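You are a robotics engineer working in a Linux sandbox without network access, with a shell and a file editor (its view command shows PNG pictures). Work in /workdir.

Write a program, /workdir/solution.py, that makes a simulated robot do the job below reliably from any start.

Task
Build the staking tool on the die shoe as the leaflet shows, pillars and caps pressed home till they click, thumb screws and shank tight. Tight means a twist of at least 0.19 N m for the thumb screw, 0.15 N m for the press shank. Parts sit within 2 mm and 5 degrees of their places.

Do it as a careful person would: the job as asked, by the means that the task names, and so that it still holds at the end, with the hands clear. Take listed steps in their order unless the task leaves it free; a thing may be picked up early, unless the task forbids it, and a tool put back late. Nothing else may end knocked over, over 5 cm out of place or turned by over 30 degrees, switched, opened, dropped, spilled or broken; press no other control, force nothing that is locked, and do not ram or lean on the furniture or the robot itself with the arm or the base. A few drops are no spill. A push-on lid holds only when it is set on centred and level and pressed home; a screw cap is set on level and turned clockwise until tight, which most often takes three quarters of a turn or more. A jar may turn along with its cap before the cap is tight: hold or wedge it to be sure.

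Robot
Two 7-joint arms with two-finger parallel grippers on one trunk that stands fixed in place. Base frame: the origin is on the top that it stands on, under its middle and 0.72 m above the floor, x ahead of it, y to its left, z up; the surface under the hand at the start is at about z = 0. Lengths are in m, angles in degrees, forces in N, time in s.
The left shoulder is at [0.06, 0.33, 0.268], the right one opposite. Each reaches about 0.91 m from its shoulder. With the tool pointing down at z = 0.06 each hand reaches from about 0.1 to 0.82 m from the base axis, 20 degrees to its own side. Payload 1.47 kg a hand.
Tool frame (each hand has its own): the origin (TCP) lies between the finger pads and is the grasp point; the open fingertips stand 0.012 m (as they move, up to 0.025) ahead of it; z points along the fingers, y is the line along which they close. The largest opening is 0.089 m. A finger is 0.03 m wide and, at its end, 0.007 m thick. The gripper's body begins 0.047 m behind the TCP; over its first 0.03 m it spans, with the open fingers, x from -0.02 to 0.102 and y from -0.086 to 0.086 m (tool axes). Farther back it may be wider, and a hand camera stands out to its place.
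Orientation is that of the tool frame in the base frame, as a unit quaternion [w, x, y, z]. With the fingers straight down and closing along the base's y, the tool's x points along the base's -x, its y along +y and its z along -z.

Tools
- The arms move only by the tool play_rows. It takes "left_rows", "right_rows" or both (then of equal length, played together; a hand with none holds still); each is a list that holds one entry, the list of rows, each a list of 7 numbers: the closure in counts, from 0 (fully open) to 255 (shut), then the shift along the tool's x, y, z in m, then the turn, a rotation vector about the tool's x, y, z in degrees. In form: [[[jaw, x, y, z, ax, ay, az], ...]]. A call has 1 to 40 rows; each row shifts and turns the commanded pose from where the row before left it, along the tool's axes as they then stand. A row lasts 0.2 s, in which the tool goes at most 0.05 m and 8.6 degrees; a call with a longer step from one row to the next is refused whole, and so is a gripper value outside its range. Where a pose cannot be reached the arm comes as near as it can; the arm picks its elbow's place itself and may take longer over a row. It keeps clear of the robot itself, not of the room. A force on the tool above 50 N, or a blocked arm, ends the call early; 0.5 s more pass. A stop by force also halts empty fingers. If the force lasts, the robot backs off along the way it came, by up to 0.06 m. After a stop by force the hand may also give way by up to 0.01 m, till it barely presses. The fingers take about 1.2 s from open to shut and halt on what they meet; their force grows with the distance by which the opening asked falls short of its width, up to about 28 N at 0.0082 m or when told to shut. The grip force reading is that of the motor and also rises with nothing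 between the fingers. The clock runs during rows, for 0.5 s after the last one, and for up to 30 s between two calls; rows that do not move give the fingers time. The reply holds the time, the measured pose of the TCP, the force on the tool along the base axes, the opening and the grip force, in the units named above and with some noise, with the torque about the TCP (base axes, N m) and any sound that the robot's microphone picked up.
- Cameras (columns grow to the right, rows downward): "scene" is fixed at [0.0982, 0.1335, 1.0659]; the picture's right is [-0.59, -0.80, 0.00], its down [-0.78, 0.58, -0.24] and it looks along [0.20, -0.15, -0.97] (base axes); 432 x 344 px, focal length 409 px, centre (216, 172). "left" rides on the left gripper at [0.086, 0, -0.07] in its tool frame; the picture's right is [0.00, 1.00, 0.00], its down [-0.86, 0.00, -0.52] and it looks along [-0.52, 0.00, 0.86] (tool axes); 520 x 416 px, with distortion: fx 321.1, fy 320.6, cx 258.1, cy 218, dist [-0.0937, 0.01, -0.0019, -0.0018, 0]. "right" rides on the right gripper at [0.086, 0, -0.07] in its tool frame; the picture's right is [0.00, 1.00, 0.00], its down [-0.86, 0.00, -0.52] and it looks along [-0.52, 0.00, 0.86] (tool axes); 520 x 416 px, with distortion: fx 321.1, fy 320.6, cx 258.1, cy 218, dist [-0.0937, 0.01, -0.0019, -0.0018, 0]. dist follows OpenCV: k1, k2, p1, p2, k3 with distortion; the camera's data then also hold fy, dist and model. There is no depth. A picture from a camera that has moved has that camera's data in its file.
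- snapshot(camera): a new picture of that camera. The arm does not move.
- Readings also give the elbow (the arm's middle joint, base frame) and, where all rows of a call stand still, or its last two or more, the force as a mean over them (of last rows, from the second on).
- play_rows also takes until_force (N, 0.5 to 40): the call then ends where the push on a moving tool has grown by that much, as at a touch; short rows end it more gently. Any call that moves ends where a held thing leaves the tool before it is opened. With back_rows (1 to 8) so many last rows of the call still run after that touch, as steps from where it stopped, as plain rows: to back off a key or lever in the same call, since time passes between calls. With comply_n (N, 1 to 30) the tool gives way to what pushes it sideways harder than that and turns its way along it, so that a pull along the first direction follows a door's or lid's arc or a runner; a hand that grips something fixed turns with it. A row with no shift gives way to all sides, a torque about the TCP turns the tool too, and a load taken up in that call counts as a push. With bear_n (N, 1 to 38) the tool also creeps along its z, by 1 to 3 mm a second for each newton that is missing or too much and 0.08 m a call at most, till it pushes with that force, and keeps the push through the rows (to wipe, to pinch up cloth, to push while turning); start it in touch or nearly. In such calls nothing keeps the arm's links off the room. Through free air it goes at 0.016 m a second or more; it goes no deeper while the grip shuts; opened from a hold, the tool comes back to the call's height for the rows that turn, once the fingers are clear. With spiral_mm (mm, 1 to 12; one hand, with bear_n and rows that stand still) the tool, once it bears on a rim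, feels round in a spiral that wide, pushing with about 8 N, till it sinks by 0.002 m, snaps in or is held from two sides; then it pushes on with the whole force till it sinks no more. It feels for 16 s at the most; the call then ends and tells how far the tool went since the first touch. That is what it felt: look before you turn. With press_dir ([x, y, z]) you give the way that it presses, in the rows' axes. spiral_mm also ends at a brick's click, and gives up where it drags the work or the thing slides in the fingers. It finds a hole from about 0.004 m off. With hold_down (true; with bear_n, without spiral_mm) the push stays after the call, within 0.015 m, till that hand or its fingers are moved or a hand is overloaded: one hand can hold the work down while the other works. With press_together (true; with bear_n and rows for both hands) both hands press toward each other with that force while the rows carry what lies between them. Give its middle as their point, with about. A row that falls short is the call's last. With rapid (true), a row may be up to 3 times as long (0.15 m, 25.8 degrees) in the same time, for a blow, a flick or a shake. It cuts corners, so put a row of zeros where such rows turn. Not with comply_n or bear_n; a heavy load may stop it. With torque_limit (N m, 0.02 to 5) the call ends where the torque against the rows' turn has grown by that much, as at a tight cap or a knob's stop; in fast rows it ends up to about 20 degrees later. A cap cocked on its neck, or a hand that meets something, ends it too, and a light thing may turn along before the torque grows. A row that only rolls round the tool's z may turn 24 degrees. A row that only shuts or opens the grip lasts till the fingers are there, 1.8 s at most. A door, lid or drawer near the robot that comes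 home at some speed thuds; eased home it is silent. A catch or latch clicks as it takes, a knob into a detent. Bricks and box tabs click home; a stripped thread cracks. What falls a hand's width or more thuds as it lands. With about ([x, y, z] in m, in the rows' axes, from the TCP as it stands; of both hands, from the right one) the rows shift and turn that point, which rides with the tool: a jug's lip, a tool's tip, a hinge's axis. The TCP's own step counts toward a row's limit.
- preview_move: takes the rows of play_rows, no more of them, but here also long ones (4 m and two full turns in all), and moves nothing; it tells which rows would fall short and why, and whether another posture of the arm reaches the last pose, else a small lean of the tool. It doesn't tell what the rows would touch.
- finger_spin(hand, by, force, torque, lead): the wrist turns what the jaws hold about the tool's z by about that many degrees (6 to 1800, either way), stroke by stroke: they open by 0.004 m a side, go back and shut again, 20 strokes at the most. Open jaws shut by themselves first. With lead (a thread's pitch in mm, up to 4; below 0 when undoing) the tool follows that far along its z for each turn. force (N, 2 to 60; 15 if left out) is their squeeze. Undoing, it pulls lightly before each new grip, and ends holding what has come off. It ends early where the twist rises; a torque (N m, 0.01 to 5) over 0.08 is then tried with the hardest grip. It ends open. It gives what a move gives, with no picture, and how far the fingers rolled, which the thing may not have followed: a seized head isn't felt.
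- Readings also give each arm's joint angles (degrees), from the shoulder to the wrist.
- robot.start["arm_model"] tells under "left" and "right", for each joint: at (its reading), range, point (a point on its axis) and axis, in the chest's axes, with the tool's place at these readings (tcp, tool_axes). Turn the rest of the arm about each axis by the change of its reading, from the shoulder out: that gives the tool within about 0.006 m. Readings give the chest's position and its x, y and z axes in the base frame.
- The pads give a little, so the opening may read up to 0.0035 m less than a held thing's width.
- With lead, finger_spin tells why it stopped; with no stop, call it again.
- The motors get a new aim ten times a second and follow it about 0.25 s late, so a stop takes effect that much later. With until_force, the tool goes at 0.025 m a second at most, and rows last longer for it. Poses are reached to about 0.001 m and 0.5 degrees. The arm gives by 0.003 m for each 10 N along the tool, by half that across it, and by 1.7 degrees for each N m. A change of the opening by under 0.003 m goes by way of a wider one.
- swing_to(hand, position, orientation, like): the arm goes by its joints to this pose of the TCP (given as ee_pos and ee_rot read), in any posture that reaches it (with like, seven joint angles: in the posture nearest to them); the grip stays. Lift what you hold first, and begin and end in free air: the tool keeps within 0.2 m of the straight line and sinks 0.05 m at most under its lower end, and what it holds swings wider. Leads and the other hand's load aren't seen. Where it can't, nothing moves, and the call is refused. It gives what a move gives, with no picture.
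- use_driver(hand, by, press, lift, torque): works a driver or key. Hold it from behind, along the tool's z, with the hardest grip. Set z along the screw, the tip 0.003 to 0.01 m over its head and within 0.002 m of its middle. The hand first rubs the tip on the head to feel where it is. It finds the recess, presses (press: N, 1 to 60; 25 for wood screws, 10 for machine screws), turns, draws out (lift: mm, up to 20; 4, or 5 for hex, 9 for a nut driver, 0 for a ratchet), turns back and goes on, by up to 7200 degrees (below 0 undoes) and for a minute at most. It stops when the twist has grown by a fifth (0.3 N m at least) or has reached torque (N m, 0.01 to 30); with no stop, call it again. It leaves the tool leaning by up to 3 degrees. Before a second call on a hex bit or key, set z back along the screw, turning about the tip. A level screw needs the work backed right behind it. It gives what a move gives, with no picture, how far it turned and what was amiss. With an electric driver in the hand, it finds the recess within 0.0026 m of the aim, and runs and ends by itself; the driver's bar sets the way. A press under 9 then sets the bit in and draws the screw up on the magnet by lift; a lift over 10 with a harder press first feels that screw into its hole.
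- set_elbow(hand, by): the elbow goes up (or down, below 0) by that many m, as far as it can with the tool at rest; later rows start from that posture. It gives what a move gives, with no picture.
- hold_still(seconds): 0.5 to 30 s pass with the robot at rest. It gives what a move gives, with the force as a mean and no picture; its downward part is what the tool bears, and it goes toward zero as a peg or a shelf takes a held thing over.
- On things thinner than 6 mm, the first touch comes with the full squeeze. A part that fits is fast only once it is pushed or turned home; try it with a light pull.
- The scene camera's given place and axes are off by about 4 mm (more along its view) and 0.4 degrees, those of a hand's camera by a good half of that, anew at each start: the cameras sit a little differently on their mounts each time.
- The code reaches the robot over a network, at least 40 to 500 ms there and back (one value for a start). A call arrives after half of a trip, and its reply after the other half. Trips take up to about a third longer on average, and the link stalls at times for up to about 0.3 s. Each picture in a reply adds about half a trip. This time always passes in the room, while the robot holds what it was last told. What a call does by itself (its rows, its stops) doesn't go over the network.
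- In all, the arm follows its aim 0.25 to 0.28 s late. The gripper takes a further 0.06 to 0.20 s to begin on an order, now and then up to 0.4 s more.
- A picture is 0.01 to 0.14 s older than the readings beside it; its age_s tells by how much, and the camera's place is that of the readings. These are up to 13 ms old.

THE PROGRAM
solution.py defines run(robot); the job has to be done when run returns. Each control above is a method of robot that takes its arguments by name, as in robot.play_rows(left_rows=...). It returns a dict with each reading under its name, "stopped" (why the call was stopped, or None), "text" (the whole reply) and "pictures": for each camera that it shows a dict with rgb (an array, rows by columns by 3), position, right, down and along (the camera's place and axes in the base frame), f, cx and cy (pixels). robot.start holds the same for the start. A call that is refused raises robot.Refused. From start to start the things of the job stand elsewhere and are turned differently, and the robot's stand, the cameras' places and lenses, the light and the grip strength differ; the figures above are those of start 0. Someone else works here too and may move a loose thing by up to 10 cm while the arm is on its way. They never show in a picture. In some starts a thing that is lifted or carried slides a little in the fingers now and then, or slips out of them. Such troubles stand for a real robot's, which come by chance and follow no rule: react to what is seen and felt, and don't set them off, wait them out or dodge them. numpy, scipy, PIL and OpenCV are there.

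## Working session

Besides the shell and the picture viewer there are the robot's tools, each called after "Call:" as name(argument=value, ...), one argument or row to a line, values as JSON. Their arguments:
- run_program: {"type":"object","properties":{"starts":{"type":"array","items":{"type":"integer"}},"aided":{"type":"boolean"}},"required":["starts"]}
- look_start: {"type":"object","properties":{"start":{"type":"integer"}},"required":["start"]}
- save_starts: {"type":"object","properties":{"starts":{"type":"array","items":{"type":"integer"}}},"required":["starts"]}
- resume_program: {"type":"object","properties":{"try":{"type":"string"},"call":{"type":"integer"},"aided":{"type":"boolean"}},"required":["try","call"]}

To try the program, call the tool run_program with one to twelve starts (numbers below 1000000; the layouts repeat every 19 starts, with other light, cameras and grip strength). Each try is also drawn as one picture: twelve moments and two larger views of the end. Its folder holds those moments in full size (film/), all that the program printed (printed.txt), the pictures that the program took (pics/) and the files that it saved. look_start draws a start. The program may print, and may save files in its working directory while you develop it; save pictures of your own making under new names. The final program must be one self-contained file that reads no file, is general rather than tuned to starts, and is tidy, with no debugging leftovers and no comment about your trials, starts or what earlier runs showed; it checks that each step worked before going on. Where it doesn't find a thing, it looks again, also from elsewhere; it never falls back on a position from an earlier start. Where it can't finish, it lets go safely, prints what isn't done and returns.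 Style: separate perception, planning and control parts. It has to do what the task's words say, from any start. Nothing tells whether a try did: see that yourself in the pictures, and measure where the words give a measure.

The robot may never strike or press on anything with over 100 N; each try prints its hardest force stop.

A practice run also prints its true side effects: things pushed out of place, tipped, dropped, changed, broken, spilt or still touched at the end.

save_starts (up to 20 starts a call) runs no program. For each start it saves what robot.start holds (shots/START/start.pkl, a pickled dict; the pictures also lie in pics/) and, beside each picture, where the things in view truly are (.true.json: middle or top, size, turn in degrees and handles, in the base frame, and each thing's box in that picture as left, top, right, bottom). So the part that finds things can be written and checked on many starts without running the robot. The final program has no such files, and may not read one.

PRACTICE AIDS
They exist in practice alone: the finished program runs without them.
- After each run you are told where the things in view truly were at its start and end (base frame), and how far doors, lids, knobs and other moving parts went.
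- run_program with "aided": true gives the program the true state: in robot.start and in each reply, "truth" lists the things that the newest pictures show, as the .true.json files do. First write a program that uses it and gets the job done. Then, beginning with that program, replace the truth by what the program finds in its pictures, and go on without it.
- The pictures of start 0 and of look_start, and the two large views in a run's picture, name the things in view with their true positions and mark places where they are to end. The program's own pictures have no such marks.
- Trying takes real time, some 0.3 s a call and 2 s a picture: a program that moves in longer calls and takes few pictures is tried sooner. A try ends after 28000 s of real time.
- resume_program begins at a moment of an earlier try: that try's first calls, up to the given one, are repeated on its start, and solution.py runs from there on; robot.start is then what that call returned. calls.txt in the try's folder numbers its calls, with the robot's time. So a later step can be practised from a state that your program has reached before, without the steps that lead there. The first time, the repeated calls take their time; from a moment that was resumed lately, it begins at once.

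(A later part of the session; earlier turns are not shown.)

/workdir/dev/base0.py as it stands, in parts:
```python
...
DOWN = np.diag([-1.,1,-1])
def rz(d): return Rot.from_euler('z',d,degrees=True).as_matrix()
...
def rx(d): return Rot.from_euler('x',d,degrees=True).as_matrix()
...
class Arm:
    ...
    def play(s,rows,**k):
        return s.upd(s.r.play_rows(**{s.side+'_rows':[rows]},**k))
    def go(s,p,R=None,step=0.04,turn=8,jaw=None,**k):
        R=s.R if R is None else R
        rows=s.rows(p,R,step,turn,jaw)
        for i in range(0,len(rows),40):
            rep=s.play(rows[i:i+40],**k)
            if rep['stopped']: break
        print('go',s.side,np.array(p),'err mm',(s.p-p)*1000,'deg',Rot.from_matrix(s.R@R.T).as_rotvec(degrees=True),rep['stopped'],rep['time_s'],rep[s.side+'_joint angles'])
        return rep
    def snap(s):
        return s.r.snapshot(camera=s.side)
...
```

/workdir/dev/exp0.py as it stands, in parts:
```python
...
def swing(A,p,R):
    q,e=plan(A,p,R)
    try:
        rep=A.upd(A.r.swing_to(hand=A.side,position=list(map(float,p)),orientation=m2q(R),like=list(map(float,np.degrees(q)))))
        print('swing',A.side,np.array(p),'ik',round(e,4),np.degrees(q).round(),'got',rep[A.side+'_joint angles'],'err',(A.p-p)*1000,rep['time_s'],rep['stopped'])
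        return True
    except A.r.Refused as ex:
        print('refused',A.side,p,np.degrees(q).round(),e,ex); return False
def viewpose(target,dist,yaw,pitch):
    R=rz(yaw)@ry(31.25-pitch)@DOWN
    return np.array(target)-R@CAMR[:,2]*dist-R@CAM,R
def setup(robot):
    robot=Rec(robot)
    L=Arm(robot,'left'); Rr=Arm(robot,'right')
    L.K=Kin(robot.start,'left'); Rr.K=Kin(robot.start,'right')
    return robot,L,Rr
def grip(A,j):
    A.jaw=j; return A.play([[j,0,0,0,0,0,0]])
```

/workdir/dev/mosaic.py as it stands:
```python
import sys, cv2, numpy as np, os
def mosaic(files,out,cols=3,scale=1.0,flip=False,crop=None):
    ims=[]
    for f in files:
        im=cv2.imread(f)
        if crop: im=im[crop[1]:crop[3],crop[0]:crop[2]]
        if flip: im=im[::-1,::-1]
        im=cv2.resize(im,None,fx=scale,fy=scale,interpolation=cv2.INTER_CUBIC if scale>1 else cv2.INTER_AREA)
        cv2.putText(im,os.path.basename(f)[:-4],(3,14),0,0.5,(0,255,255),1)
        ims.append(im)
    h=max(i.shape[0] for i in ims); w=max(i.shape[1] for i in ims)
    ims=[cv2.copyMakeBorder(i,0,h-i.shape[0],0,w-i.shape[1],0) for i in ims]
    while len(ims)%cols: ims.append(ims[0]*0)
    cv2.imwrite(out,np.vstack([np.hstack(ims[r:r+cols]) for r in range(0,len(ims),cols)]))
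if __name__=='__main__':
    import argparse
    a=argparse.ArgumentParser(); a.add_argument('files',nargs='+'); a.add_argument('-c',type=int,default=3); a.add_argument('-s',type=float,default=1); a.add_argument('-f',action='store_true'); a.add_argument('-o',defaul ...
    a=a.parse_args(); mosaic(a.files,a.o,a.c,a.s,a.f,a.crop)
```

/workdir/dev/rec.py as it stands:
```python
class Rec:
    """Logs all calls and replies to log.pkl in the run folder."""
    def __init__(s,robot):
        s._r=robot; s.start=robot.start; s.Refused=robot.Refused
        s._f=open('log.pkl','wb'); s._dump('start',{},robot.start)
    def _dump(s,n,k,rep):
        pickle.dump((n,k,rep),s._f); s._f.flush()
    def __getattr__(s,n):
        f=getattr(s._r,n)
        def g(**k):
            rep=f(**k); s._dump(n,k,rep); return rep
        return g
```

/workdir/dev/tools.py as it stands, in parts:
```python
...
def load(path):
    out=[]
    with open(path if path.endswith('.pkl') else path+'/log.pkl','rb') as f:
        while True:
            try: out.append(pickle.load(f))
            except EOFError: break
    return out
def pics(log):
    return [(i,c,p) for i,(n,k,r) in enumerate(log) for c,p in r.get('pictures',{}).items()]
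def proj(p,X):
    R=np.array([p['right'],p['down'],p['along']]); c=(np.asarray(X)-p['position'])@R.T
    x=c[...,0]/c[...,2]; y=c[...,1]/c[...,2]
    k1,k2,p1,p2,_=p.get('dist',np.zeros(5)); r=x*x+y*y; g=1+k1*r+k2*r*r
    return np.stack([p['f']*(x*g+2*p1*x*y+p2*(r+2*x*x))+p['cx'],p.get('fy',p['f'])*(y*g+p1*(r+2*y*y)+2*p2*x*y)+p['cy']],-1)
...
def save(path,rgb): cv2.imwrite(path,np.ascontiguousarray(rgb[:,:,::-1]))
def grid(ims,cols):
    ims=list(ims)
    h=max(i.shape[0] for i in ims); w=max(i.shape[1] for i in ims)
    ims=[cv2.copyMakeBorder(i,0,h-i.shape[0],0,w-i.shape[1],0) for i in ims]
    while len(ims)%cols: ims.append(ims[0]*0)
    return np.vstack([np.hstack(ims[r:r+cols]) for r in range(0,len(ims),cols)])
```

```bash
cd /workdir; cut -c1-600 runs/005_start0/printed.txt
```

```text
swing left [0.3  0.15 0.2 ] ik 0.0 [ 37. -33.  -0. 151.  -0.  61. -53.] got [36.9, -32.6, 0.0, 151.2, 0.0, 61.4, -53.0] err [-0.2 -0.2  0.4] 2.6 None
swing right [ 0.3    -0.0361  0.3306] ik 0.0 [ 52. -44. -15. 152.  39.  45. 106.] got [51.7, -44.0, -14.9, 152.0, 38.7, 44.8, 106.3] err [-0.2    -0.1876 -0.6901] 8.4 None
swing left [0.3  0.15 0.2 ] ik 0.0 [  37.  -33.   -0.  151.   -0.   61. -143.] got [38.7, -32.6, -1.7, 151.3, -0.9, 61.3, -142.4] err [-0.3 -0.3  0.1] 11.3 None
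0 0.0887 0.0 12.2
128 0.044 0.0 13.9
200 0.019 0.0 15.4
255 0.0 21.6 16.9
swing left [0.3  0.15 0.2 ] ik 0.0 [ 37. -33.  -0. 151.  -0.  61. -53.] got [35.5, -32.5, 1.3, 151.3, 0.8, 61.2, -53.5] err [ 0.1 -0.3 -0.5] 19.9 None
0 0.0888 0.1 22.1
128 0.044 0.2 23.8
200 0.0192 0.2 25.9
255 0.0 21.4 27.4
swing left [0.3  0.15 0.2 ] ik 0.0 [ 37. -33.   0. 151.   0.  61.  37.] got [35.4, -32.6, 1.4, 151.3, 0.9, 61.3, 36.3] err [ 0.1 -0.2  0. ] 30.4 None
0 0.0884 0.0 32.5
128 0.0441 0.1 34.2
200 0.0193 0.0 35.7
255 0.0 22.0 37.6
0 0.0888 0.1 39.9
15 0.0843 0.0 41.2
30 0.0789 0.0 42.2
45 0.0731 0.0 43.3
60 0.0679 0.0 44.6
75 0.0628 0.1 45.7
90 0.0578 0.1 47.0
105 0.0523 0.0 48.8
120 0.0471 0.1 50.5
135 0.0418 0.1 52.3
150 0.0363 0.0 54.3
165 0.0307 0.1 55.4
180 0.0258 0.1 56.5
195 0.0208 0.0 57.8
210 0.0154 0.1 59.0
225 0.0103 0.1 60.1
240 0.0052 0.0 61.4
255 0.0 21.8 62.5
swing right [ 0.3  -0.35  0.25] ik 0.0 [ -5. -49.   0. 152.  -0.  77. -95.] got [-3.1, -48.8, -1.3, 152.1, -0.9, 76.8, -93.7] err [0.1 0.  0. ] 67.6 None
0 0 19 [-0.7962  0.3213  1.0416] [ 0.08  0.08 -0.08] 72.0
0 1 1 [-0.6962  0.5213 -0.1584] [0.08 0.08 0.  ] 72.9
0 2 1 [ 1.2038 -0.7787  0.1416] [0.08 0.08 0.  ] 73.8
0 3 1 [-0.0962  0.2213 -0.8584] [-0.24 -0.41  0.  ] 74.6
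0 4 1 [ 0.0038  0.3213 -0.8584] [ 0.16 -0.    0.  ] 75.5
0 5 1 [0.1038 0.4213 0.1416] [0.08 0.08 0.  ] 76.3
1 0 4 [ 1.5472 -0.227   0.1347] [-0.   -0.16  0.  ] 77.8
1 1 1 [-0.5528 -0.227   0.3347] [-0.41  0.24  0.  ] 78.7
1 2 1 [-0.0528  0.273   0.3347] [ 0.08 -0.08  0.  ] 79.5
1 3 1 [-0.7528  0.973  -1.0653] [ 0.08 -0.08  0.  ] 80.4
1 4 1 [-0.3528 -1.327   0.3347] [ 0.08 -0.08  0.  ] 81.3
1 5 1 [-0.4528  0.373   0.1347] [0. 0. 0.] 82.1
2 0 9 [ 1.6364 -2.5497 -0.8175] [0.08 0.08 0.  ] 84.6
2 1 1 [ 0.6364  1.1503 -0.1175] [0. 0. 0.] 85.5
2 2 1 [-1.0636  0.6503 -0.3175] [ 0.08 -0.08  0.  ] 86.3
2 3 1 [-0.1636  0.3503 -0.3175] [-0.32  0.32  0.  ] 87.2
2 4 1 [-0.0636 -0.7497  0.7825] [ 0.16 -0.    0.  ] 88.1
2 5 1 [-0.2636  0.3503  0.7825] [ 0.16 -0.    0.  ] 88.9
3 0 2 [ 0.7928 -0.4854 -1.6643] [ 0.    0.   -0.16] 90.2
3 1 1 [-0.0072 -0.0854  0.6357] [ 0.08 -0.08 -0.16] 91.0
3 2 1 [ 0.0928 -0.0854  0.5357] [ 0.08 -0.08 -0.16] 91.9
3 3 1 [0.1928 0.1146 0.4357] [-0.4   0.24  0.4 ] 92.8
3 4 1 [-0.0072 -0.0854  0.5357] [-0.   -0.16 -0.16] 93.6
3 5 1 [-0.9072  0.6146 -0.7643] [-0.   -0.16 -0.16] 94.5
4 0 12 [ 1.3596  0.1414 -1.0793] [-0.   -0.16 -0.16] 97.7
4 1 1 [-0.0404 -0.3586  0.3207] [0.16 0.32 0.49] 98.8
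4 2 1 [-0.2404 -0.3586  1.2207] [-0.   -0.16 -0.16] 99.9
4 3 1 [-0.2404 -0.6586 -0.0793] [-0.   -0.16  0.  ] 100.9
4 4 1 [1.3596 1.0414 0.0207] [-0.08  0.24 -0.16] 102.0
4 5 1 [-1.2404 -0.2586  0.0207] [-0.16  0.16 -0.16] 103.0
5 0 4 [-2.8656 -0.5179 -1.4877] [ 0.08 -0.24  0.16] 104.7
5 1 1 [0.7344 0.0821 0.9123] [ 0.24 -0.08  0.32] 105.8
5 2 1 [0.9344 0.0821 1.0123] [-0.24  0.24 -0.32] 106.8
5 3 1 [ 0.1344  0.3821 -0.2877] [-0.24  0.24  0.32] 107.9
5 4 1 [ 0.0344  0.2821 -0.3877] [ 0.41 -0.24 -0.16] 109.0
5 5 1 [-0.2656 -0.6179 -0.3877] [ 0.    0.   -0.16] 110.0
6 0 7 [-0.5712 -0.1687  2.2008] [0.08 0.08 0.32] 112.3
6 1 1 [-0.8712  0.1313 -0.6992] [-0.16 -0.32 -0.16] 113.4
6 2 1 [ 0.8288  0.2313 -0.7992] [ 0.08  0.08 -0.16] 114.4
6 3 1 [0.8288 0.1313 0.2008] [0.08 0.08 0.32] 115.5
6 4 1 [-0.8712 -0.0687  0.1008] [ 0.08  0.08 -0.16] 116.6
6 5 1 [-0.0712  0.5313  0.0008] [ 0.08  0.08 -0.16] 117.6
7 0 2 [-0.2283 -0.3624 -1.0314] [-0.57 -0.08  0.  ] 118.9
7 1 1 [0.5717 0.2376 0.4686] [ 0.16 -0.    0.  ] 120.0
7 2 1 [-0.2283 -0.3624 -0.4314] [ 0.32 -0.    0.  ] 121.0
7 3 1 [0.3717 0.6376 0.6686] [-0.49 -0.16  0.  ] 122.1
7 4 1 [-0.2283 -0.3624  0.5686] [ 0.32 -0.    0.  ] 123.2
7 5 1 [ 0.4717  0.3376 -0.9314] [-0.16  0.32  0.  ] 124.2
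[ 0.1 -0.1 -0.1]
[-0.2  0.   0.4]
[ 0.4 -0.6  1. ]
[ 0.7 -0.6  0.5]
[ 0.6 -0.8  0.7]
[ 0.1 -0.1 -0.1]
[ 0.4 -0.4 -0.3]
[-0.6 -0.6  0.2]
[-0.5 -0.9 -0. ]
[-0.5 -0.8  0.7]
[ 0.6 -0.2  0.2]
[0.5 0.1 0.2]
[-0.2 -0.9  0.7]
[ 0.  -1.   0.7]
[ 0.4 -0.1  0.5]
{'stopped': None, 'text': "left hand would fall short: row 1 (row 1: the arm would meet the robot's body; short by 0.646 m and 0.0 degrees; no clear posture reaches the last pose from here; it does with the tool turned by [-21.0, 21.0, 0.0] degrees about the base axes)", 'left hand would fall short': "row 1 (row 1: the arm would meet the robot's body; short by 0.646 m and 0.0 degrees; no clear posture reaches the last pose from here; it does with the tool turned by [-21.0, 21.0, 0.0] degrees about the base axes)", 'pictures': {}}
{'stopped': None, 'text': 'every row is in reach', 'every row is in reach': '', 'pictures': {}}
```

```bash
cd /workdir/runs/005_start0/pics; ls *.png | tr '\n' ' '; python3 /workdir/dev/mosaic.py -f -c 4 -s 0.9 $(ls *_right.png | tail -n +3 | sed -n '1,4p;5,8p') $(ls *_left.png | tail -n 4)
```

```text
000_left.png 000_right.png 000_scene.png 004_right.png 007_right.png 010_right.png 012_right.png 014_right.png 018_right.png 020_right.png 023_right.png 025_right.png 029_right.png 031_right.png 033_right.png 036_right.png 038_left.png 043_left.png 047_left.png 052_left.png 057_left.png 062_left.png 065_left.png 
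```

View /workdir/tmp/m.png

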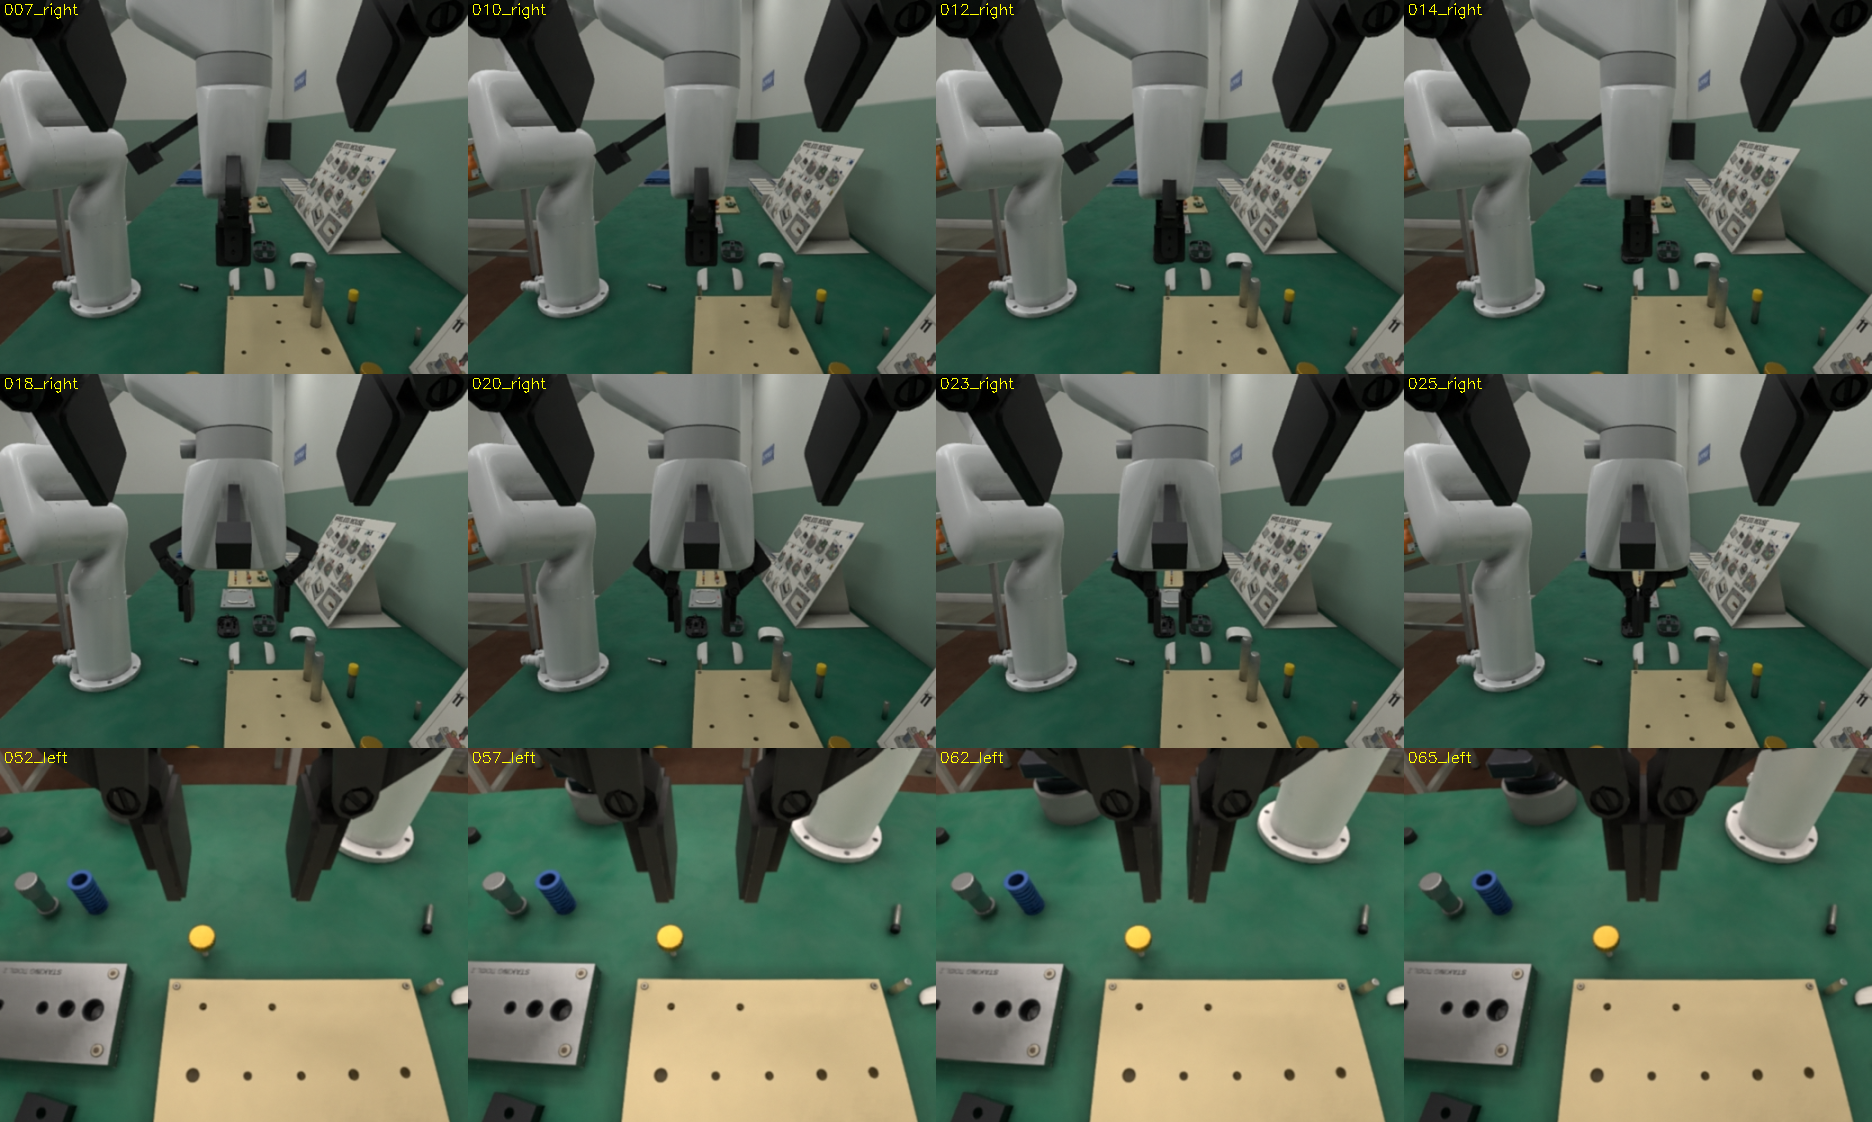

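```bash
cd /workdir; cat >> dev/tools.py <<'E'
def plane(p,o,eu,ev,ur,vr,res,gridmm=10,gain=1.0):
    """Picture p seen on the plane o+u*eu+v*ev (v up), with a grid."""
    u,v=np.meshgrid(np.arange(ur[0],ur[1],res),np.arange(vr[1],vr[0],-res))
    X=np.array(o)+u[...,None]*np.array(eu)+v[...,None]*np.array(ev)
    q=proj(p,X).astype(np.float32)
    im=cv2.remap(p['rgb'],q[...,0],q[...,1],cv2.INTER_CUBIC)
    im=(255*(im/255.)**(1/gain)).astype(np.uint8)
    ov=im.copy()
    if gridmm:
        for a in range(int(np.ceil(ur[0]*1000/gridmm))*gridmm,int(ur[1]*1000)+1,gridmm):
            x=int(round((a/1000-ur[0])/res)); cv2.line(ov,(x,0),(x,9999),(255,0,0) if a==0 else (255,255,0),1)
            if a%(2*gridmm)==0: cv2.putText(im,str(a),(x+1,10),0,0.35,(255,0,255),1); cv2.putText(ov,str(a),(x+1,10),0,0.35,(255,0,255),1)
        for a in range(int(np.ceil(vr[0]*1000/gridmm))*gridmm,int(vr[1]*1000)+1,gridmm):
            y=int(round((vr[1]-a/1000)/res)); cv2.line(ov,(0,y),(9999,y),(255,0,0) if a==0 else (255,255,0),1)
            if a%(2*gridmm)==0: cv2.putText(im,str(a),(1,y-1),0,0.35,(255,0,255),1); cv2.putText(ov,str(a),(1,y-1),0,0.35,(255,0,255),1)
    return cv2.addWeighted(im,0.72,ov,0.28,0)
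def corr(p,m):
    from scipy.spatial.transform import Rotation as Rot
    m=np.array(m)*np.array([1e-3]*3+[np.pi/180]*3)
    R=np.array([p['right'],p['down'],p['along']]).T
    R2=R@Rot.from_rotvec(m[3:6]).as_matrix()
    q=dict(p); q['position']=p['position']+R@m[:3]; q['right'],q['down'],q['along']=R2.T
    return q
M0={'left':[1.488,3.228,2.4,0.042,0.053,0.705],'right':[-1.979,1.816,0.346,-0.001,0.075,0.714]}
E
cat > tmp/a.py <<'E'
import sys; sys.path.insert(0,'dev')
from tools import *
log=load('runs/005_start0'); P=[x for x in pics(log)[3:] if x[1]=='right'][1:]
ims=[]
for k in (3,4,6,7):
    i,c,p=P[k]; o=log[i-1][2]['left_ee_pos']
    ims.append(plane(corr(p,M0[c]),o,[1,0,0],[0,0,1],(-0.11,0.07) if k==3 else (-0.09,0.09),(-0.035,0.22),0.0004,gain=1.8))
save('tmp/m.png',grid(ims,4))
E
python3 tmp/a.py
```

```text
(no output)
```

View /workdir/tmp/m.png

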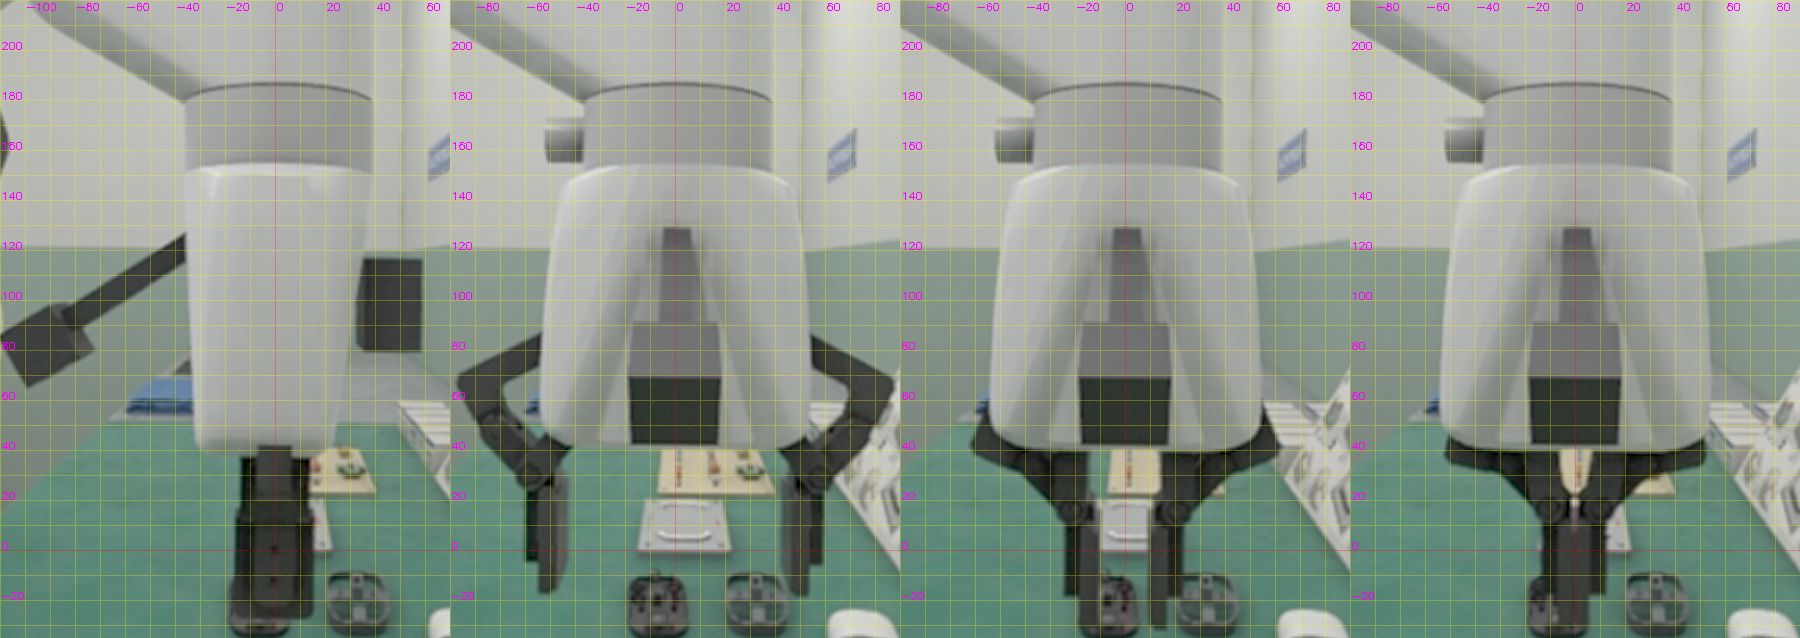

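```bash
cd /workdir; cat >> dev/exp0.py <<'E'
def tipz(w): return 0.012+np.sqrt(0.055**2-(0.035465-(0.089-w)/2)**2)-0.042039
def jawfor(w): return int(np.clip(round(255*(1-w/0.089)),0,255))
def fine(A,p,R,tol=0.0005,n=5,step=0.03):
    p=np.array(p,float)
    for i in range(n):
        rows=A.rows(p,R,step)
        rep=A.play(rows)
        if rep['stopped']: print('STOP',rep['stopped']); break
        if np.linalg.norm(A.p-p)<tol: break
def st(A,tag=''):
    r=A.rep; s=A.side
    extra={k:v for k,v in r.items() if not k.startswith(('left_','right_','chest','truth','pictures','text','time_s','left joints','right joints')) and v is not None}
    print(f"{tag:14s} t={r['time_s']} p={A.p*1000} F={r[s+'_force']} T={r[s+'_torque']} w={r[s+'_opening']} g={r[s+'_finger_force']}",extra)
def truth(rep,name,near=None):
    c=[t for t in rep['truth'] if t['name']==name]
    if near is not None and c: return min(c,key=lambda t:np.linalg.norm(np.array(t['centre'][:len(near)])-near))
    return c
E
cat dev/base0.py dev/rec.py dev/kin0.py dev/exp0.py > solution.py; cat >> solution.py <<'E'
def run(robot):
    robot,L,Rr=setup(robot)
    H=np.array([0.28,0.0,0.25])
    items=[('dowel',L,[0.295,0.333],0.018,0.008,90),('punch',L,[0.209,0.367],0.001,0.008,62+90),('screw',L,[0.253,0.117],0.031,0.024,90),('pillar',L,[0.423,0.235],0.08,0.016,0),
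      ('post',Rr,[0.416,-0.142],0.049,0.015,-90),('spring',Rr,[0.192,-0.014],0.036,0.026,-90),('shank',Rr,[0.198,-0.069],0.046,0.025,-90),('cap',Rr,[0.184,-0.161],0.008,0.024,-180),
      ('anvil',Rr,[0.424,-0.009],0.006,0.04,-11),('back',Rr,[0.28,-0.35],0.006,0.044,39-180),('plate',Rr,[0.429,-0.344],0.003,0.044,-71)]
    swing(L,[0.3,0.4,0.3],rz(90)@DOWN); swing(Rr,[0.3,-0.4,0.3],rz(-90)@DOWN)
    for name,A,xy,z,w,yaw in items:
        print('=====',name)
        O=L if A is Rr else Rr; sg=1 if A is L else -1
        R=rz(yaw)@DOWN; p=np.array(xy+[z+tipz(w)])
        A.jaw=jawfor(w+0.02); grip(A,A.jaw)
        if not swing(A,p+[0,0,0.1],R): continue
        A.snap()
        fine(A,p+[0,0,0.04],R); fine(A,p,R); st(A,'at'); A.snap()
        grip(A,255); st(A,'shut'); A.snap(); p=A.p.copy()
        A.go(p+[0,0,0.16],R,step=0.02); st(A,'lifted')
        Rh=rz(90*sg)@DOWN
        swing(A,H,rz(0 if name in ('anvil','back','plate','punch') else 90*sg)@DOWN); A.snap()
        swing(O,*viewpose(H+[0,0,0.0],0.19,90*sg,88))
        i0=A.rep; O.snap(); print('truth',[t for t in O.r.snapshot(camera=A.side)['truth'] if t['centre'][2]>0.12],A.p)
        swing(A,H+[0,0.02*sg,0],rx(-60*sg)@Rh); O.snap(); st(A,'shown')
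        swing(A,H+[0,0.02*sg,0],Rh)
        swing(O,[0.3,-0.4*sg,0.3],rz(-90*sg)@DOWN)
        swing(A,p+[0,0,0.13],R)
        fine(A,p+[0,0,0.03],R); fine(A,p+[0,0,0.0005],R,step=0.01); st(A,'back')
        grip(A,jawfor(w+0.02)); A.go(p+[0,0,0.16],R); A.snap()
        grip(A,0)
        if name=='pillar': swing(L,[0.3,0.4,0.3],rz(90)@DOWN)
E
```

```text
(no output)
```

Call:
run_program(
  starts=[0],
  aided=true,
)

```text
start 0: the program ran to its end; ended at 552 s after 409 calls; force stops 1, the hardest at 55 N; side effects: none; picture: runs/006_start0/film.png
truly, at the start (base frame, m): anvil block middle [0.424, -0.009, 0.008], turned 169.0 degrees; punch plate middle [0.429, -0.344, 0.006], turned -71.0 degrees; backing plate middle [0.28, -0.35, 0.008], turned 39.0 degrees; dowel pin middle [0.569, 0.206, 0.015], turned 123.0 degrees; stop post middle [0.416, -0.142, 0.029], turned -15.0 degrees; die spring middle [0.192, -0.014, 0.024], turned -108.0 degrees; staking punch middle [0.209, 0.367, 0.004], turned 62.0 degrees; dowel pin middle [0.295, 0.333, 0.015], turned -110.0 degrees; stop post middle [0.49, 0.263, 0.029], turned 170.0 degrees; die spring middle [0.299, -0.457, 0.024], turned -134.0 degrees; staking punch middle [0.459, 0.054, 0.004], turned -48.0 degrees; guide pillar middle [0.423, 0.285, 0.05], turned -90.0 degrees; thumb screw middle [0.46, 0.127, 0.02], turned 23.0 degrees; pillar cap middle [0.069, -0.194, 0.008], turned 174.0 degrees; guide pillar middle [0.423, 0.235, 0.05], turned -90.0 degrees; thumb screw middle [0.253, 0.117, 0.02], turned 132.0 degrees
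truly, at the end (base frame, m): anvil block middle [0.441, -0.01, 0.008], turned 172.0 degrees; punch plate middle [0.232, 0.02, 0.02], turned -21.0 degrees; backing plate middle [0.279, -0.35, 0.008], turned 39.0 degrees; stop post middle [0.39, -0.126, 0.016], turned 80.0 degrees; die spring middle [0.193, -0.014, 0.024], turned -109.0 degrees; staking punch middle [0.209, 0.367, 0.004], turned 62.0 degrees; stop post middle [0.49, 0.263, 0.029], turned 170.0 degrees; die spring middle [0.299, -0.457, 0.024], turned -134.0 degrees; staking punch middle [0.46, 0.054, 0.005], turned -48.0 degrees; guide pillar middle [0.423, 0.285, 0.05], turned -90.0 degrees; thumb screw middle [0.46, 0.127, 0.02], turned 23.0 degrees; pillar cap middle [0.069, -0.194, 0.008], turned 174.0 degrees; guide pillar middle [0.424, 0.235, 0.05], turned -90.0 degrees; thumb screw middle [0.253, 0.117, 0.02], turned 132.0 degrees; pillar cap middle [0.185, -0.161, 0.008], turned -134.0 degrees; press shank middle [0.198, -0.069, 0.028], turned 33.0 degrees
t             t=516.7 p=[ 429.6 -344.5   26.5] F=[0.5, -0.4, -0.1] T=[0.0, -0.01, 0.02] w=0.0638 g=0.0 {'stops so far': '1, the hardest at 55 N'}
shut           t=518.9 p=[ 429.2 -344.5   26.4] F=[-0.5, -0.7, -0.9] T=[0.17, 0.07, 0.02] w=0.0443 g=27.8 {'stops so far': '1, the hardest at 55 N'}
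go right [ 0.4292 -0.3445  0.1864] err mm [ 1.8 -0.6  1.6] deg [ 0.1996  0.2798 -0.4483] None 521.4 [-0.8, -16.0, -1.5, 140.3, -0.2, 56.0, -110.7]
lifted         t=521.4 p=[ 431.  -345.1  188. ] F=[1.0, -0.2, -2.2] T=[-0.02, -0.01, -0.02] w=0.0443 g=27.3 {'stops so far': '1, the hardest at 55 N'}
swing right [0.28 0.   0.25] ik 0.0 [  56.  -15.    0.  129.   -0.   66. -124.] got [55.2, -14.7, 0.8, 128.7, 0.5, 66.1, -124.2] err [ 0.8 -0.6 -0.4] 524.3 None
swing left [0.28   0.0842 0.2902] ik 0.0 [ 43. -55. -19. 165.  47.  48.  91.] got [40.5, -54.3, -16.9, 164.8, 48.9, 49.1, 89.6] err [ 0.1    -0.1919  0.5345] 529.3 None
truth [{'name': 'punch plate', 'centre': [0.281, 0.0, 0.229], 'size': [0.176, 0.044, 0.012], 'yaw': 0.0, 'tilt': 0, 'foot_top_z': [0.223, 0.236]}] [ 0.2808 -0.0006  0.2496]
swing right [ 0.28 -0.02  0.25] ik 0.0 [  54.  -40.  -14.  164.   75.   35. -109.] got [52.8, -37.7, -15.0, 161.7, 70.8, 38.8, -107.7] err [-1.2  3.1  2.8] 532.3 stopped (right hand): the held thing left the tool; the commanded pose is now the measured one
shown          t=532.3 p=[278.8 -16.9 252.8] F=[-0.5, 0.4, -0.4] T=[0.01, 0.01, -0.01] w=0.0073 g=1.6 {'stopped': 'stopped (right hand): the held thing left the tool; the commanded pose is now the measured one', 'heard': 'thud', 'stops so far': '1, the hardest at 55 N', 'stopped (right hand)': 'the held thing left the tool; the commanded pose is now the measured one'}
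swing right [ 0.28 -0.02  0.25] ik 0.0 [ 55. -18.   0. 132.  -0.  66. -35.] got [52.6, -17.9, 1.7, 131.5, 0.6, 66.6, -35.8] err [ 0.7 -0.3  0.1] 534.9 None
swing left [0.3 0.4 0.3] ik 0.0 [ -16.  -46.   -0.  143.   -0.   83. -106.] got [-16.0, -46.1, -0.2, 142.7, -0.2, 83.6, -106.2] err [-0.2  0.  -0.1] 539.6 None
swing right [ 0.4292 -0.3445  0.1564] ik 0.0 [  -2.  -14.    0.  144.   -0.   50. -111.] got [-0.8, -13.7, -1.3, 144.0, -0.4, 49.5, -111.0] err [ 0.2  0.6 -0.1] 542.8 None
back           t=547.3 p=[ 429.  -344.8   26.9] F=[0.4, 0.0, 0.0] T=[0.02, 0.0, 0.0] w=0.0 g=22.9 {'stops so far': '1, the hardest at 55 N'}
go right [ 0.4292 -0.3445  0.1864] err mm [-1.4  1.1  1.2] deg [-0.0665 -0.0933  0.1244] None 550.8 [-0.4, -16.9, -1.6, 141.3, -0.6, 55.5, -110.7]
```

```bash
cd /workdir; grep -v '^swing\|^go' runs/006_start0/printed.txt | cut -c1-260
```

```text
===== dowel
at             t=17.2 p=[294.8 333.2  42.1] F=[-0.1, 0.3, -0.1] T=[-0.01, 0.02, -0.01] w=0.0278 g=0.0 {}
shut           t=19.1 p=[294.4 333.1  43. ] F=[0.2, 0.7, -0.6] T=[0.0, -0.01, 0.01] w=0.0078 g=28.4 {}
lifted         t=21.8 p=[292.3 332.6 203. ] F=[-0.8, 0.9, 0.8] T=[0.01, 0.01, -0.02] w=0.0076 g=28.3 {}
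truth [{'name': 'dowel pin', 'centre': [0.28, 0.0, 0.221], 'size': [0.008, 0.008, 0.03], 'yaw': -105.0, 'tilt': 1, 'foot_top_z': [0.206, 0.236]}] [ 0.2796 -0.0004  0.2504]
shown          t=32.1 p=[280.   20.2 249.7] F=[0.5, 0.3, -0.5] T=[-0.02, 0.01, 0.0] w=0.0076 g=27.8 {}
back           t=51.6 p=[294.2 333.1  44.3] F=[1.0, -1.3, 6.9] T=[-0.01, -0.09, -0.01] w=0.0076 g=27.7 {}
===== punch
at             t=70.4 p=[214.9 368.2  59.9] F=[0.2, -0.9, 0.0] T=[-0.01, -0.02, -0.01] w=0.0276 g=0.0 {'left hand out of reach, approached as far as the arm can': 'row 1 (row 1: joint 2, 4 at its end (1 is at the shoulder); short by 0.017 m and 1.0 degrees)'}
shut           t=72.1 p=[214.9 368.1  59.9] F=[1.0, -0.2, -0.2] T=[-0.02, -0.03, 0.01] w=0.0004 g=22.4 {}
lifted         t=74.7 p=[213.4 366.8 222.3] F=[0.9, -0.2, 0.9] T=[-0.01, 0.06, 0.04] w=0.0004 g=22.9 {}
truth [] [ 0.2796 -0.0006  0.2498]
shown          t=86.3 p=[280.4  19.9 250.1] F=[-0.7, -0.6, -0.4] T=[0.01, -0.02, 0.02] w=0.0004 g=23.0 {}
back           t=106.4 p=[217.3 368.8  63.2] F=[0.3, -0.1, 0.1] T=[-0.02, 0.01, -0.03] w=0.0004 g=22.8 {'left hand out of reach, approached as far as the arm can': 'row 1 (row 1: joint 2, 4 at its end (1 is at the shoulder); short by 0.004 m and 0.0 degrees)'}
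===== screw
at             t=125.0 p=[253.1 117.4  56.6] F=[0.5, -0.5, -0.4] T=[0.01, 0.0, 0.03] w=0.044 g=0.1 {}
shut           t=126.7 p=[253.  117.3  56.5] F=[0.4, 0.0, 0.5] T=[-0.01, 0.0, -0.02] w=0.024 g=27.5 {}
lifted         t=129.2 p=[253.5 118.9 214.9] F=[0.7, 0.1, -0.5] T=[-0.03, 0.05, 0.0] w=0.024 g=27.6 {}
truth [{'name': 'thumb screw', 'centre': [0.28, 0.0, 0.213], 'size': [0.024, 0.024, 0.039], 'yaw': 132.0, 'tilt': 0, 'foot_top_z': [0.194, 0.233]}] [0.2802 0.0007 0.2501]
shown          t=140.1 p=[280.2  20.5 250.2] F=[0.2, -0.2, -0.7] T=[-0.01, -0.02, -0.01] w=0.0236 g=27.7 {}
back           t=153.9 p=[253.  117.4  56.6] F=[0.9, -0.1, -0.7] T=[-0.01, -0.01, 0.01] w=0.0236 g=28.3 {}
===== pillar
at             t=170.5 p=[423.1 235.2 104.8] F=[0.4, 0.3, -0.2] T=[0.02, -0.01, -0.01] w=0.0365 g=0.0 {}
shut           t=172.2 p=[423.  235.2 104.6] F=[0.0, -0.3, 0.5] T=[0.0, 0.02, 0.01] w=0.0161 g=27.6 {}
lifted         t=174.7 p=[420.1 235.5 262. ] F=[0.7, 0.3, -1.7] T=[0.02, 0.02, -0.02] w=0.0161 g=28.3 {}
truth [{'name': 'guide pillar', 'centre': [0.28, 0.0, 0.196], 'size': [0.016, 0.016, 0.092], 'yaw': 0.0, 'tilt': 0, 'foot_top_z': [0.15, 0.242]}] [ 0.2799 -0.0004  0.2498]
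shown          t=186.2 p=[279.9  19.6 249.9] F=[-0.4, 0.5, -1.7] T=[0.05, 0.01, 0.01] w=0.0161 g=27.8 {}
back           t=202.5 p=[423.2 235.3 104.8] F=[-0.3, 0.4, 0.3] T=[0.04, 0.09, 0.02] w=0.0161 g=27.7 {}
===== post
at             t=222.9 p=[ 415.7 -142.3   74. ] F=[0.9, 0.1, -0.2] T=[-0.01, -0.01, 0.0] w=0.0351 g=0.1 {}
shut           t=224.6 p=[ 415.6 -142.2   73.7] F=[0.2, 0.1, 0.1] T=[-0.01, 0.01, -0.01] w=0.0143 g=28.5 {}
lifted         t=227.0 p=[ 418.  -144.5  167.8] F=[0.4, 0.6, -0.8] T=[0.01, -0.02, 0.01] w=0.0 g=22.2 {'stopped': 'stopped in row 7 (right hand): the held thing left the tool; the commanded pose is now the measured one', 'stopped in row 7 (right hand)': 'the h
truth [{'name': 'leaflet', 'centre': [0.627, -0.05, 0.133], 'size': [0.42, 0.193, 0.265], 'yaw': -90.0, 'tilt': 0, 'foot_top_z': [0.0, 0.265]}] [0.279  0.0003 0.25  ]
shown          t=236.5 p=[280.6 -19.9 249.6] F=[0.1, -0.2, -0.6] T=[-0.02, 0.0, 0.0] w=0.0 g=21.6 {}
STOP stopped in row 1 (right hand): the force on the tool passed its limit at 55 N (the readings are from after the stop); the commanded pose is now the measured one
back           t=256.1 p=[ 420.9 -139.9   82.2] F=[-0.2, -0.2, 2.1] T=[-0.02, 0.03, 0.0] w=0.0 g=22.0 {'stopped': 'stopped in row 1 (right hand): the force on the tool passed its limit at 55 N (the readings are from after the stop); the commanded pose is now t
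===== spring
at             t=271.2 p=[192.4 -13.4  61.1] F=[-0.3, -0.2, 0.5] T=[-0.01, 0.0, 0.05] w=0.0465 g=0.0 {'stops so far': '1, the hardest at 55 N'}
shut           t=272.9 p=[192.4 -13.3  61.1] F=[-0.8, -0.2, 0.4] T=[0.01, 0.0, -0.02] w=0.0259 g=28.0 {'stops so far': '1, the hardest at 55 N'}
lifted         t=275.6 p=[193.5 -14.5 221.2] F=[0.2, 0.0, -0.3] T=[-0.03, 0.03, -0.02] w=0.0259 g=27.7 {'stops so far': '1, the hardest at 55 N'}
truth [{'name': 'die spring', 'centre': [0.28, -0.001, 0.213], 'size': [0.026, 0.025, 0.048], 'yaw': -108.0, 'tilt': 1, 'foot_top_z': [0.189, 0.237]}, {'name': 'leaflet', 'centre': [0.627, -0.05, 0.133], 'size': [0.42, 0.193, 0.265], 'yaw': -90.0, 'tilt': 0, '
shown          t=285.0 p=[280.1 -19.9 250.1] F=[-0.3, 0.5, -0.4] T=[-0.04, -0.03, -0.01] w=0.0259 g=27.7 {'stops so far': '1, the hardest at 55 N'}
back           t=301.0 p=[192.6 -13.4  61.9] F=[-0.6, -0.1, -0.8] T=[0.01, -0.01, 0.02] w=0.0259 g=27.9 {'stops so far': '1, the hardest at 55 N'}
===== shank
at             t=311.8 p=[197.8 -69.3  70.6] F=[0.4, -0.4, -0.7] T=[0.0, 0.02, -0.02] w=0.0448 g=0.0 {'stops so far': '1, the hardest at 55 N'}
shut           t=313.4 p=[197.7 -69.4  70.3] F=[-0.1, 0.2, 1.2] T=[0.02, 0.04, 0.03] w=0.0243 g=27.5 {'stops so far': '1, the hardest at 55 N'}
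lifted         t=315.9 p=[199.  -69.1 232.9] F=[-1.0, 0.4, -1.8] T=[-0.02, 0.01, 0.01] w=0.0243 g=28.5 {'stops so far': '1, the hardest at 55 N'}
truth [{'name': 'press shank', 'centre': [0.28, 0.0, 0.207], 'size': [0.025, 0.025, 0.055], 'yaw': 32.0, 'tilt': 0, 'foot_top_z': [0.179, 0.235]}, {'name': 'leaflet', 'centre': [0.627, -0.05, 0.133], 'size': [0.42, 0.193, 0.265], 'yaw': -90.0, 'tilt': 0, 'foot
shown          t=325.5 p=[280.3 -20.2 250. ] F=[-0.2, -0.7, -1.5] T=[-0.02, 0.02, 0.01] w=0.0243 g=28.1 {'stops so far': '1, the hardest at 55 N'}
back           t=343.2 p=[197.6 -69.7  70.6] F=[-0.5, -0.4, -1.3] T=[0.0, 0.01, 0.02] w=0.0243 g=28.0 {'stops so far': '1, the hardest at 55 N'}
===== cap
at             t=358.7 p=[ 184.  -160.9   32.6] F=[0.2, -0.2, 0.1] T=[0.0, -0.06, 0.05] w=0.0438 g=0.1 {'stops so far': '1, the hardest at 55 N'}
shut           t=360.4 p=[ 184.7 -160.4   33.3] F=[0.5, -0.4, 0.0] T=[0.01, 0.0, -0.02] w=0.0234 g=28.1 {'stops so far': '1, the hardest at 55 N'}
lifted         t=362.9 p=[ 184.3 -160.6  192.2] F=[-0.2, -0.5, -1.1] T=[-0.01, 0.0, -0.04] w=0.0234 g=27.9 {'stops so far': '1, the hardest at 55 N'}
truth [{'name': 'pillar cap', 'centre': [0.28, -0.001, 0.223], 'size': [0.024, 0.024, 0.015], 'yaw': -44.0, 'tilt': 0, 'foot_top_z': [0.215, 0.23]}, {'name': 'leaflet', 'centre': [0.627, -0.05, 0.133], 'size': [0.42, 0.193, 0.265], 'yaw': -90.0, 'tilt': 0, 'fo
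shown          t=373.7 p=[280.3 -20.3 250.4] F=[0.1, -0.4, -0.1] T=[-0.03, 0.02, 0.0] w=0.0233 g=28.1 {'stops so far': '1, the hardest at 55 N'}
back           t=393.7 p=[ 185.2 -160.2   34.6] F=[-1.9, 4.2, 8.2] T=[0.14, 0.01, 0.01] w=0.0233 g=28.2 {'stops so far': '1, the hardest at 55 N'}
===== anvil
at             t=416.0 p=[423.6  -8.8  30.6] F=[-0.1, -0.4, -0.2] T=[0.02, 0.01, -0.02] w=0.0599 g=0.0 {'stops so far': '1, the hardest at 55 N'}
shut           t=418.2 p=[423.5  -8.9  30.4] F=[0.9, 0.4, 0.5] T=[-0.03, -0.08, 0.07] w=0.0401 g=27.7 {'stops so far': '1, the hardest at 55 N'}
lifted         t=420.7 p=[424.6  -7.2 191. ] F=[-0.2, -0.3, -2.8] T=[-0.01, 0.01, 0.02] w=0.0401 g=27.7 {'stops so far': '1, the hardest at 55 N'}
truth [{'name': 'anvil block', 'centre': [0.281, 0.0, 0.228], 'size': [0.068, 0.04, 0.016], 'yaw': 180.0, 'tilt': 0, 'foot_top_z': [0.22, 0.236]}] [0.28   0.0006 0.25  ]
shown          t=430.1 p=[279.7 -19.3 250.1] F=[0.8, 0.1, -3.4] T=[-0.08, 0.01, -0.02] w=0.0401 g=27.4 {'stops so far': '1, the hardest at 55 N'}
back           t=450.1 p=[425.   -7.9  33.8] F=[4.6, 2.2, 17.7] T=[-0.05, -0.05, 0.19] w=0.0401 g=28.3 {'stops so far': '1, the hardest at 55 N'}
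===== back
at             t=466.1 p=[ 280.4 -350.    29.2] F=[0.0, -0.4, 0.9] T=[-0.01, 0.01, -0.01] w=0.0634 g=0.1 {'stops so far': '1, the hardest at 55 N'}
shut           t=468.3 p=[ 280.1 -350.    29.6] F=[0.0, -1.1, -0.8] T=[0.02, -0.02, 0.01] w=0.0441 g=27.6 {'stops so far': '1, the hardest at 55 N'}
lifted         t=470.8 p=[ 279.1 -351.1  186.9] F=[-0.5, -0.4, -1.9] T=[0.03, 0.01, 0.01] w=0.0441 g=27.6 {'stops so far': '1, the hardest at 55 N'}
truth [{'name': 'backing plate', 'centre': [0.281, 0.0, 0.228], 'size': [0.096, 0.044, 0.016], 'yaw': 180.0, 'tilt': 0, 'foot_top_z': [0.22, 0.237]}] [0.2798 0.0008 0.2499]
shown          t=481.4 p=[279.9 -19.5 250. ] F=[0.6, 0.2, -1.4] T=[0.0, 0.0, -0.02] w=0.0441 g=27.8 {'stops so far': '1, the hardest at 55 N'}
back           t=499.1 p=[ 278.8 -349.9   30.1] F=[0.6, -0.3, -1.6] T=[0.03, 0.03, 0.02] w=0.0441 g=27.5 {'stops so far': '1, the hardest at 55 N'}
===== plate
at             t=516.7 p=[ 429.6 -344.5   26.5] F=[0.5, -0.4, -0.1] T=[0.0, -0.01, 0.02] w=0.0638 g=0.0 {'stops so far': '1, the hardest at 55 N'}
shut           t=518.9 p=[ 429.2 -344.5   26.4] F=[-0.5, -0.7, -0.9] T=[0.17, 0.07, 0.02] w=0.0443 g=27.8 {'stops so far': '1, the hardest at 55 N'}
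lifted         t=521.4 p=[ 431.  -345.1  188. ] F=[1.0, -0.2, -2.2] T=[-0.02, -0.01, -0.02] w=0.0443 g=27.3 {'stops so far': '1, the hardest at 55 N'}
truth [{'name': 'punch plate', 'centre': [0.281, 0.0, 0.229], 'size': [0.176, 0.044, 0.012], 'yaw': 0.0, 'tilt': 0, 'foot_top_z': [0.223, 0.236]}] [ 0.2808 -0.0006  0.2496]
shown          t=532.3 p=[278.8 -16.9 252.8] F=[-0.5, 0.4, -0.4] T=[0.01, 0.01, -0.01] w=0.0073 g=1.6 {'stopped': 'stopped (right hand): the held thing left the tool; the commanded pose is now the measured one', 'heard': 'thud', 'stops so far': '1, the hardest
back           t=547.3 p=[ 429.  -344.8   26.9] F=[0.4, 0.0, 0.0] T=[0.02, 0.0, 0.0] w=0.0 g=22.9 {'stops so far': '1, the hardest at 55 N'}
```

```bash
cd /workdir; ls -l --time-style=full-iso runs/006_start0/solution.py runs/006_start0/printed.txt; cat > tmp/a.py <<'E'
import sys; sys.path.insert(0,'dev')
from tools import *
log=load('runs/006_start0'); P=pics(log)[3:]
names='dowel punch screw pillar post spring shank cap anvil back plate'.split()
print(len(P))
ims=[];ims2=[]
for k,n in enumerate(names):
    i,c,p=P[8*k+4]; h='left' if c=='right' else 'right'; o=np.array(log[i-1][2][h+'_ee_pos'])
    if n in ('punch','post'): continue
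    if k<8: ims.append(plane(corr(p,M0[c]),o,[1,0,0],[0,0,1],(-0.025,0.025),(-0.11,0.0),0.00016,gridmm=5,gain=1.6))
    i,c,p=P[8*k+6]
    im=cv2.resize(p['rgb'][130:290,140:380],None,fx=2,fy=2,interpolation=cv2.INTER_CUBIC)[::-1,::-1]
    ims2.append((255*(im/255.)**(1/1.8)).astype(np.uint8))
save('tmp/m.png',grid(ims,6)); save('tmp/m2.png',grid(ims2[:8],4))
E
python3 tmp/a.py
```

```text
-rw-r--r-- 1 agent agent 26901 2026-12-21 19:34:17.263456924 +0000 runs/006_start0/printed.txt
-rw-r--r-- 1 agent agent  7588 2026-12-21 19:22:46.421670202 +0000 runs/006_start0/solution.py
88
```

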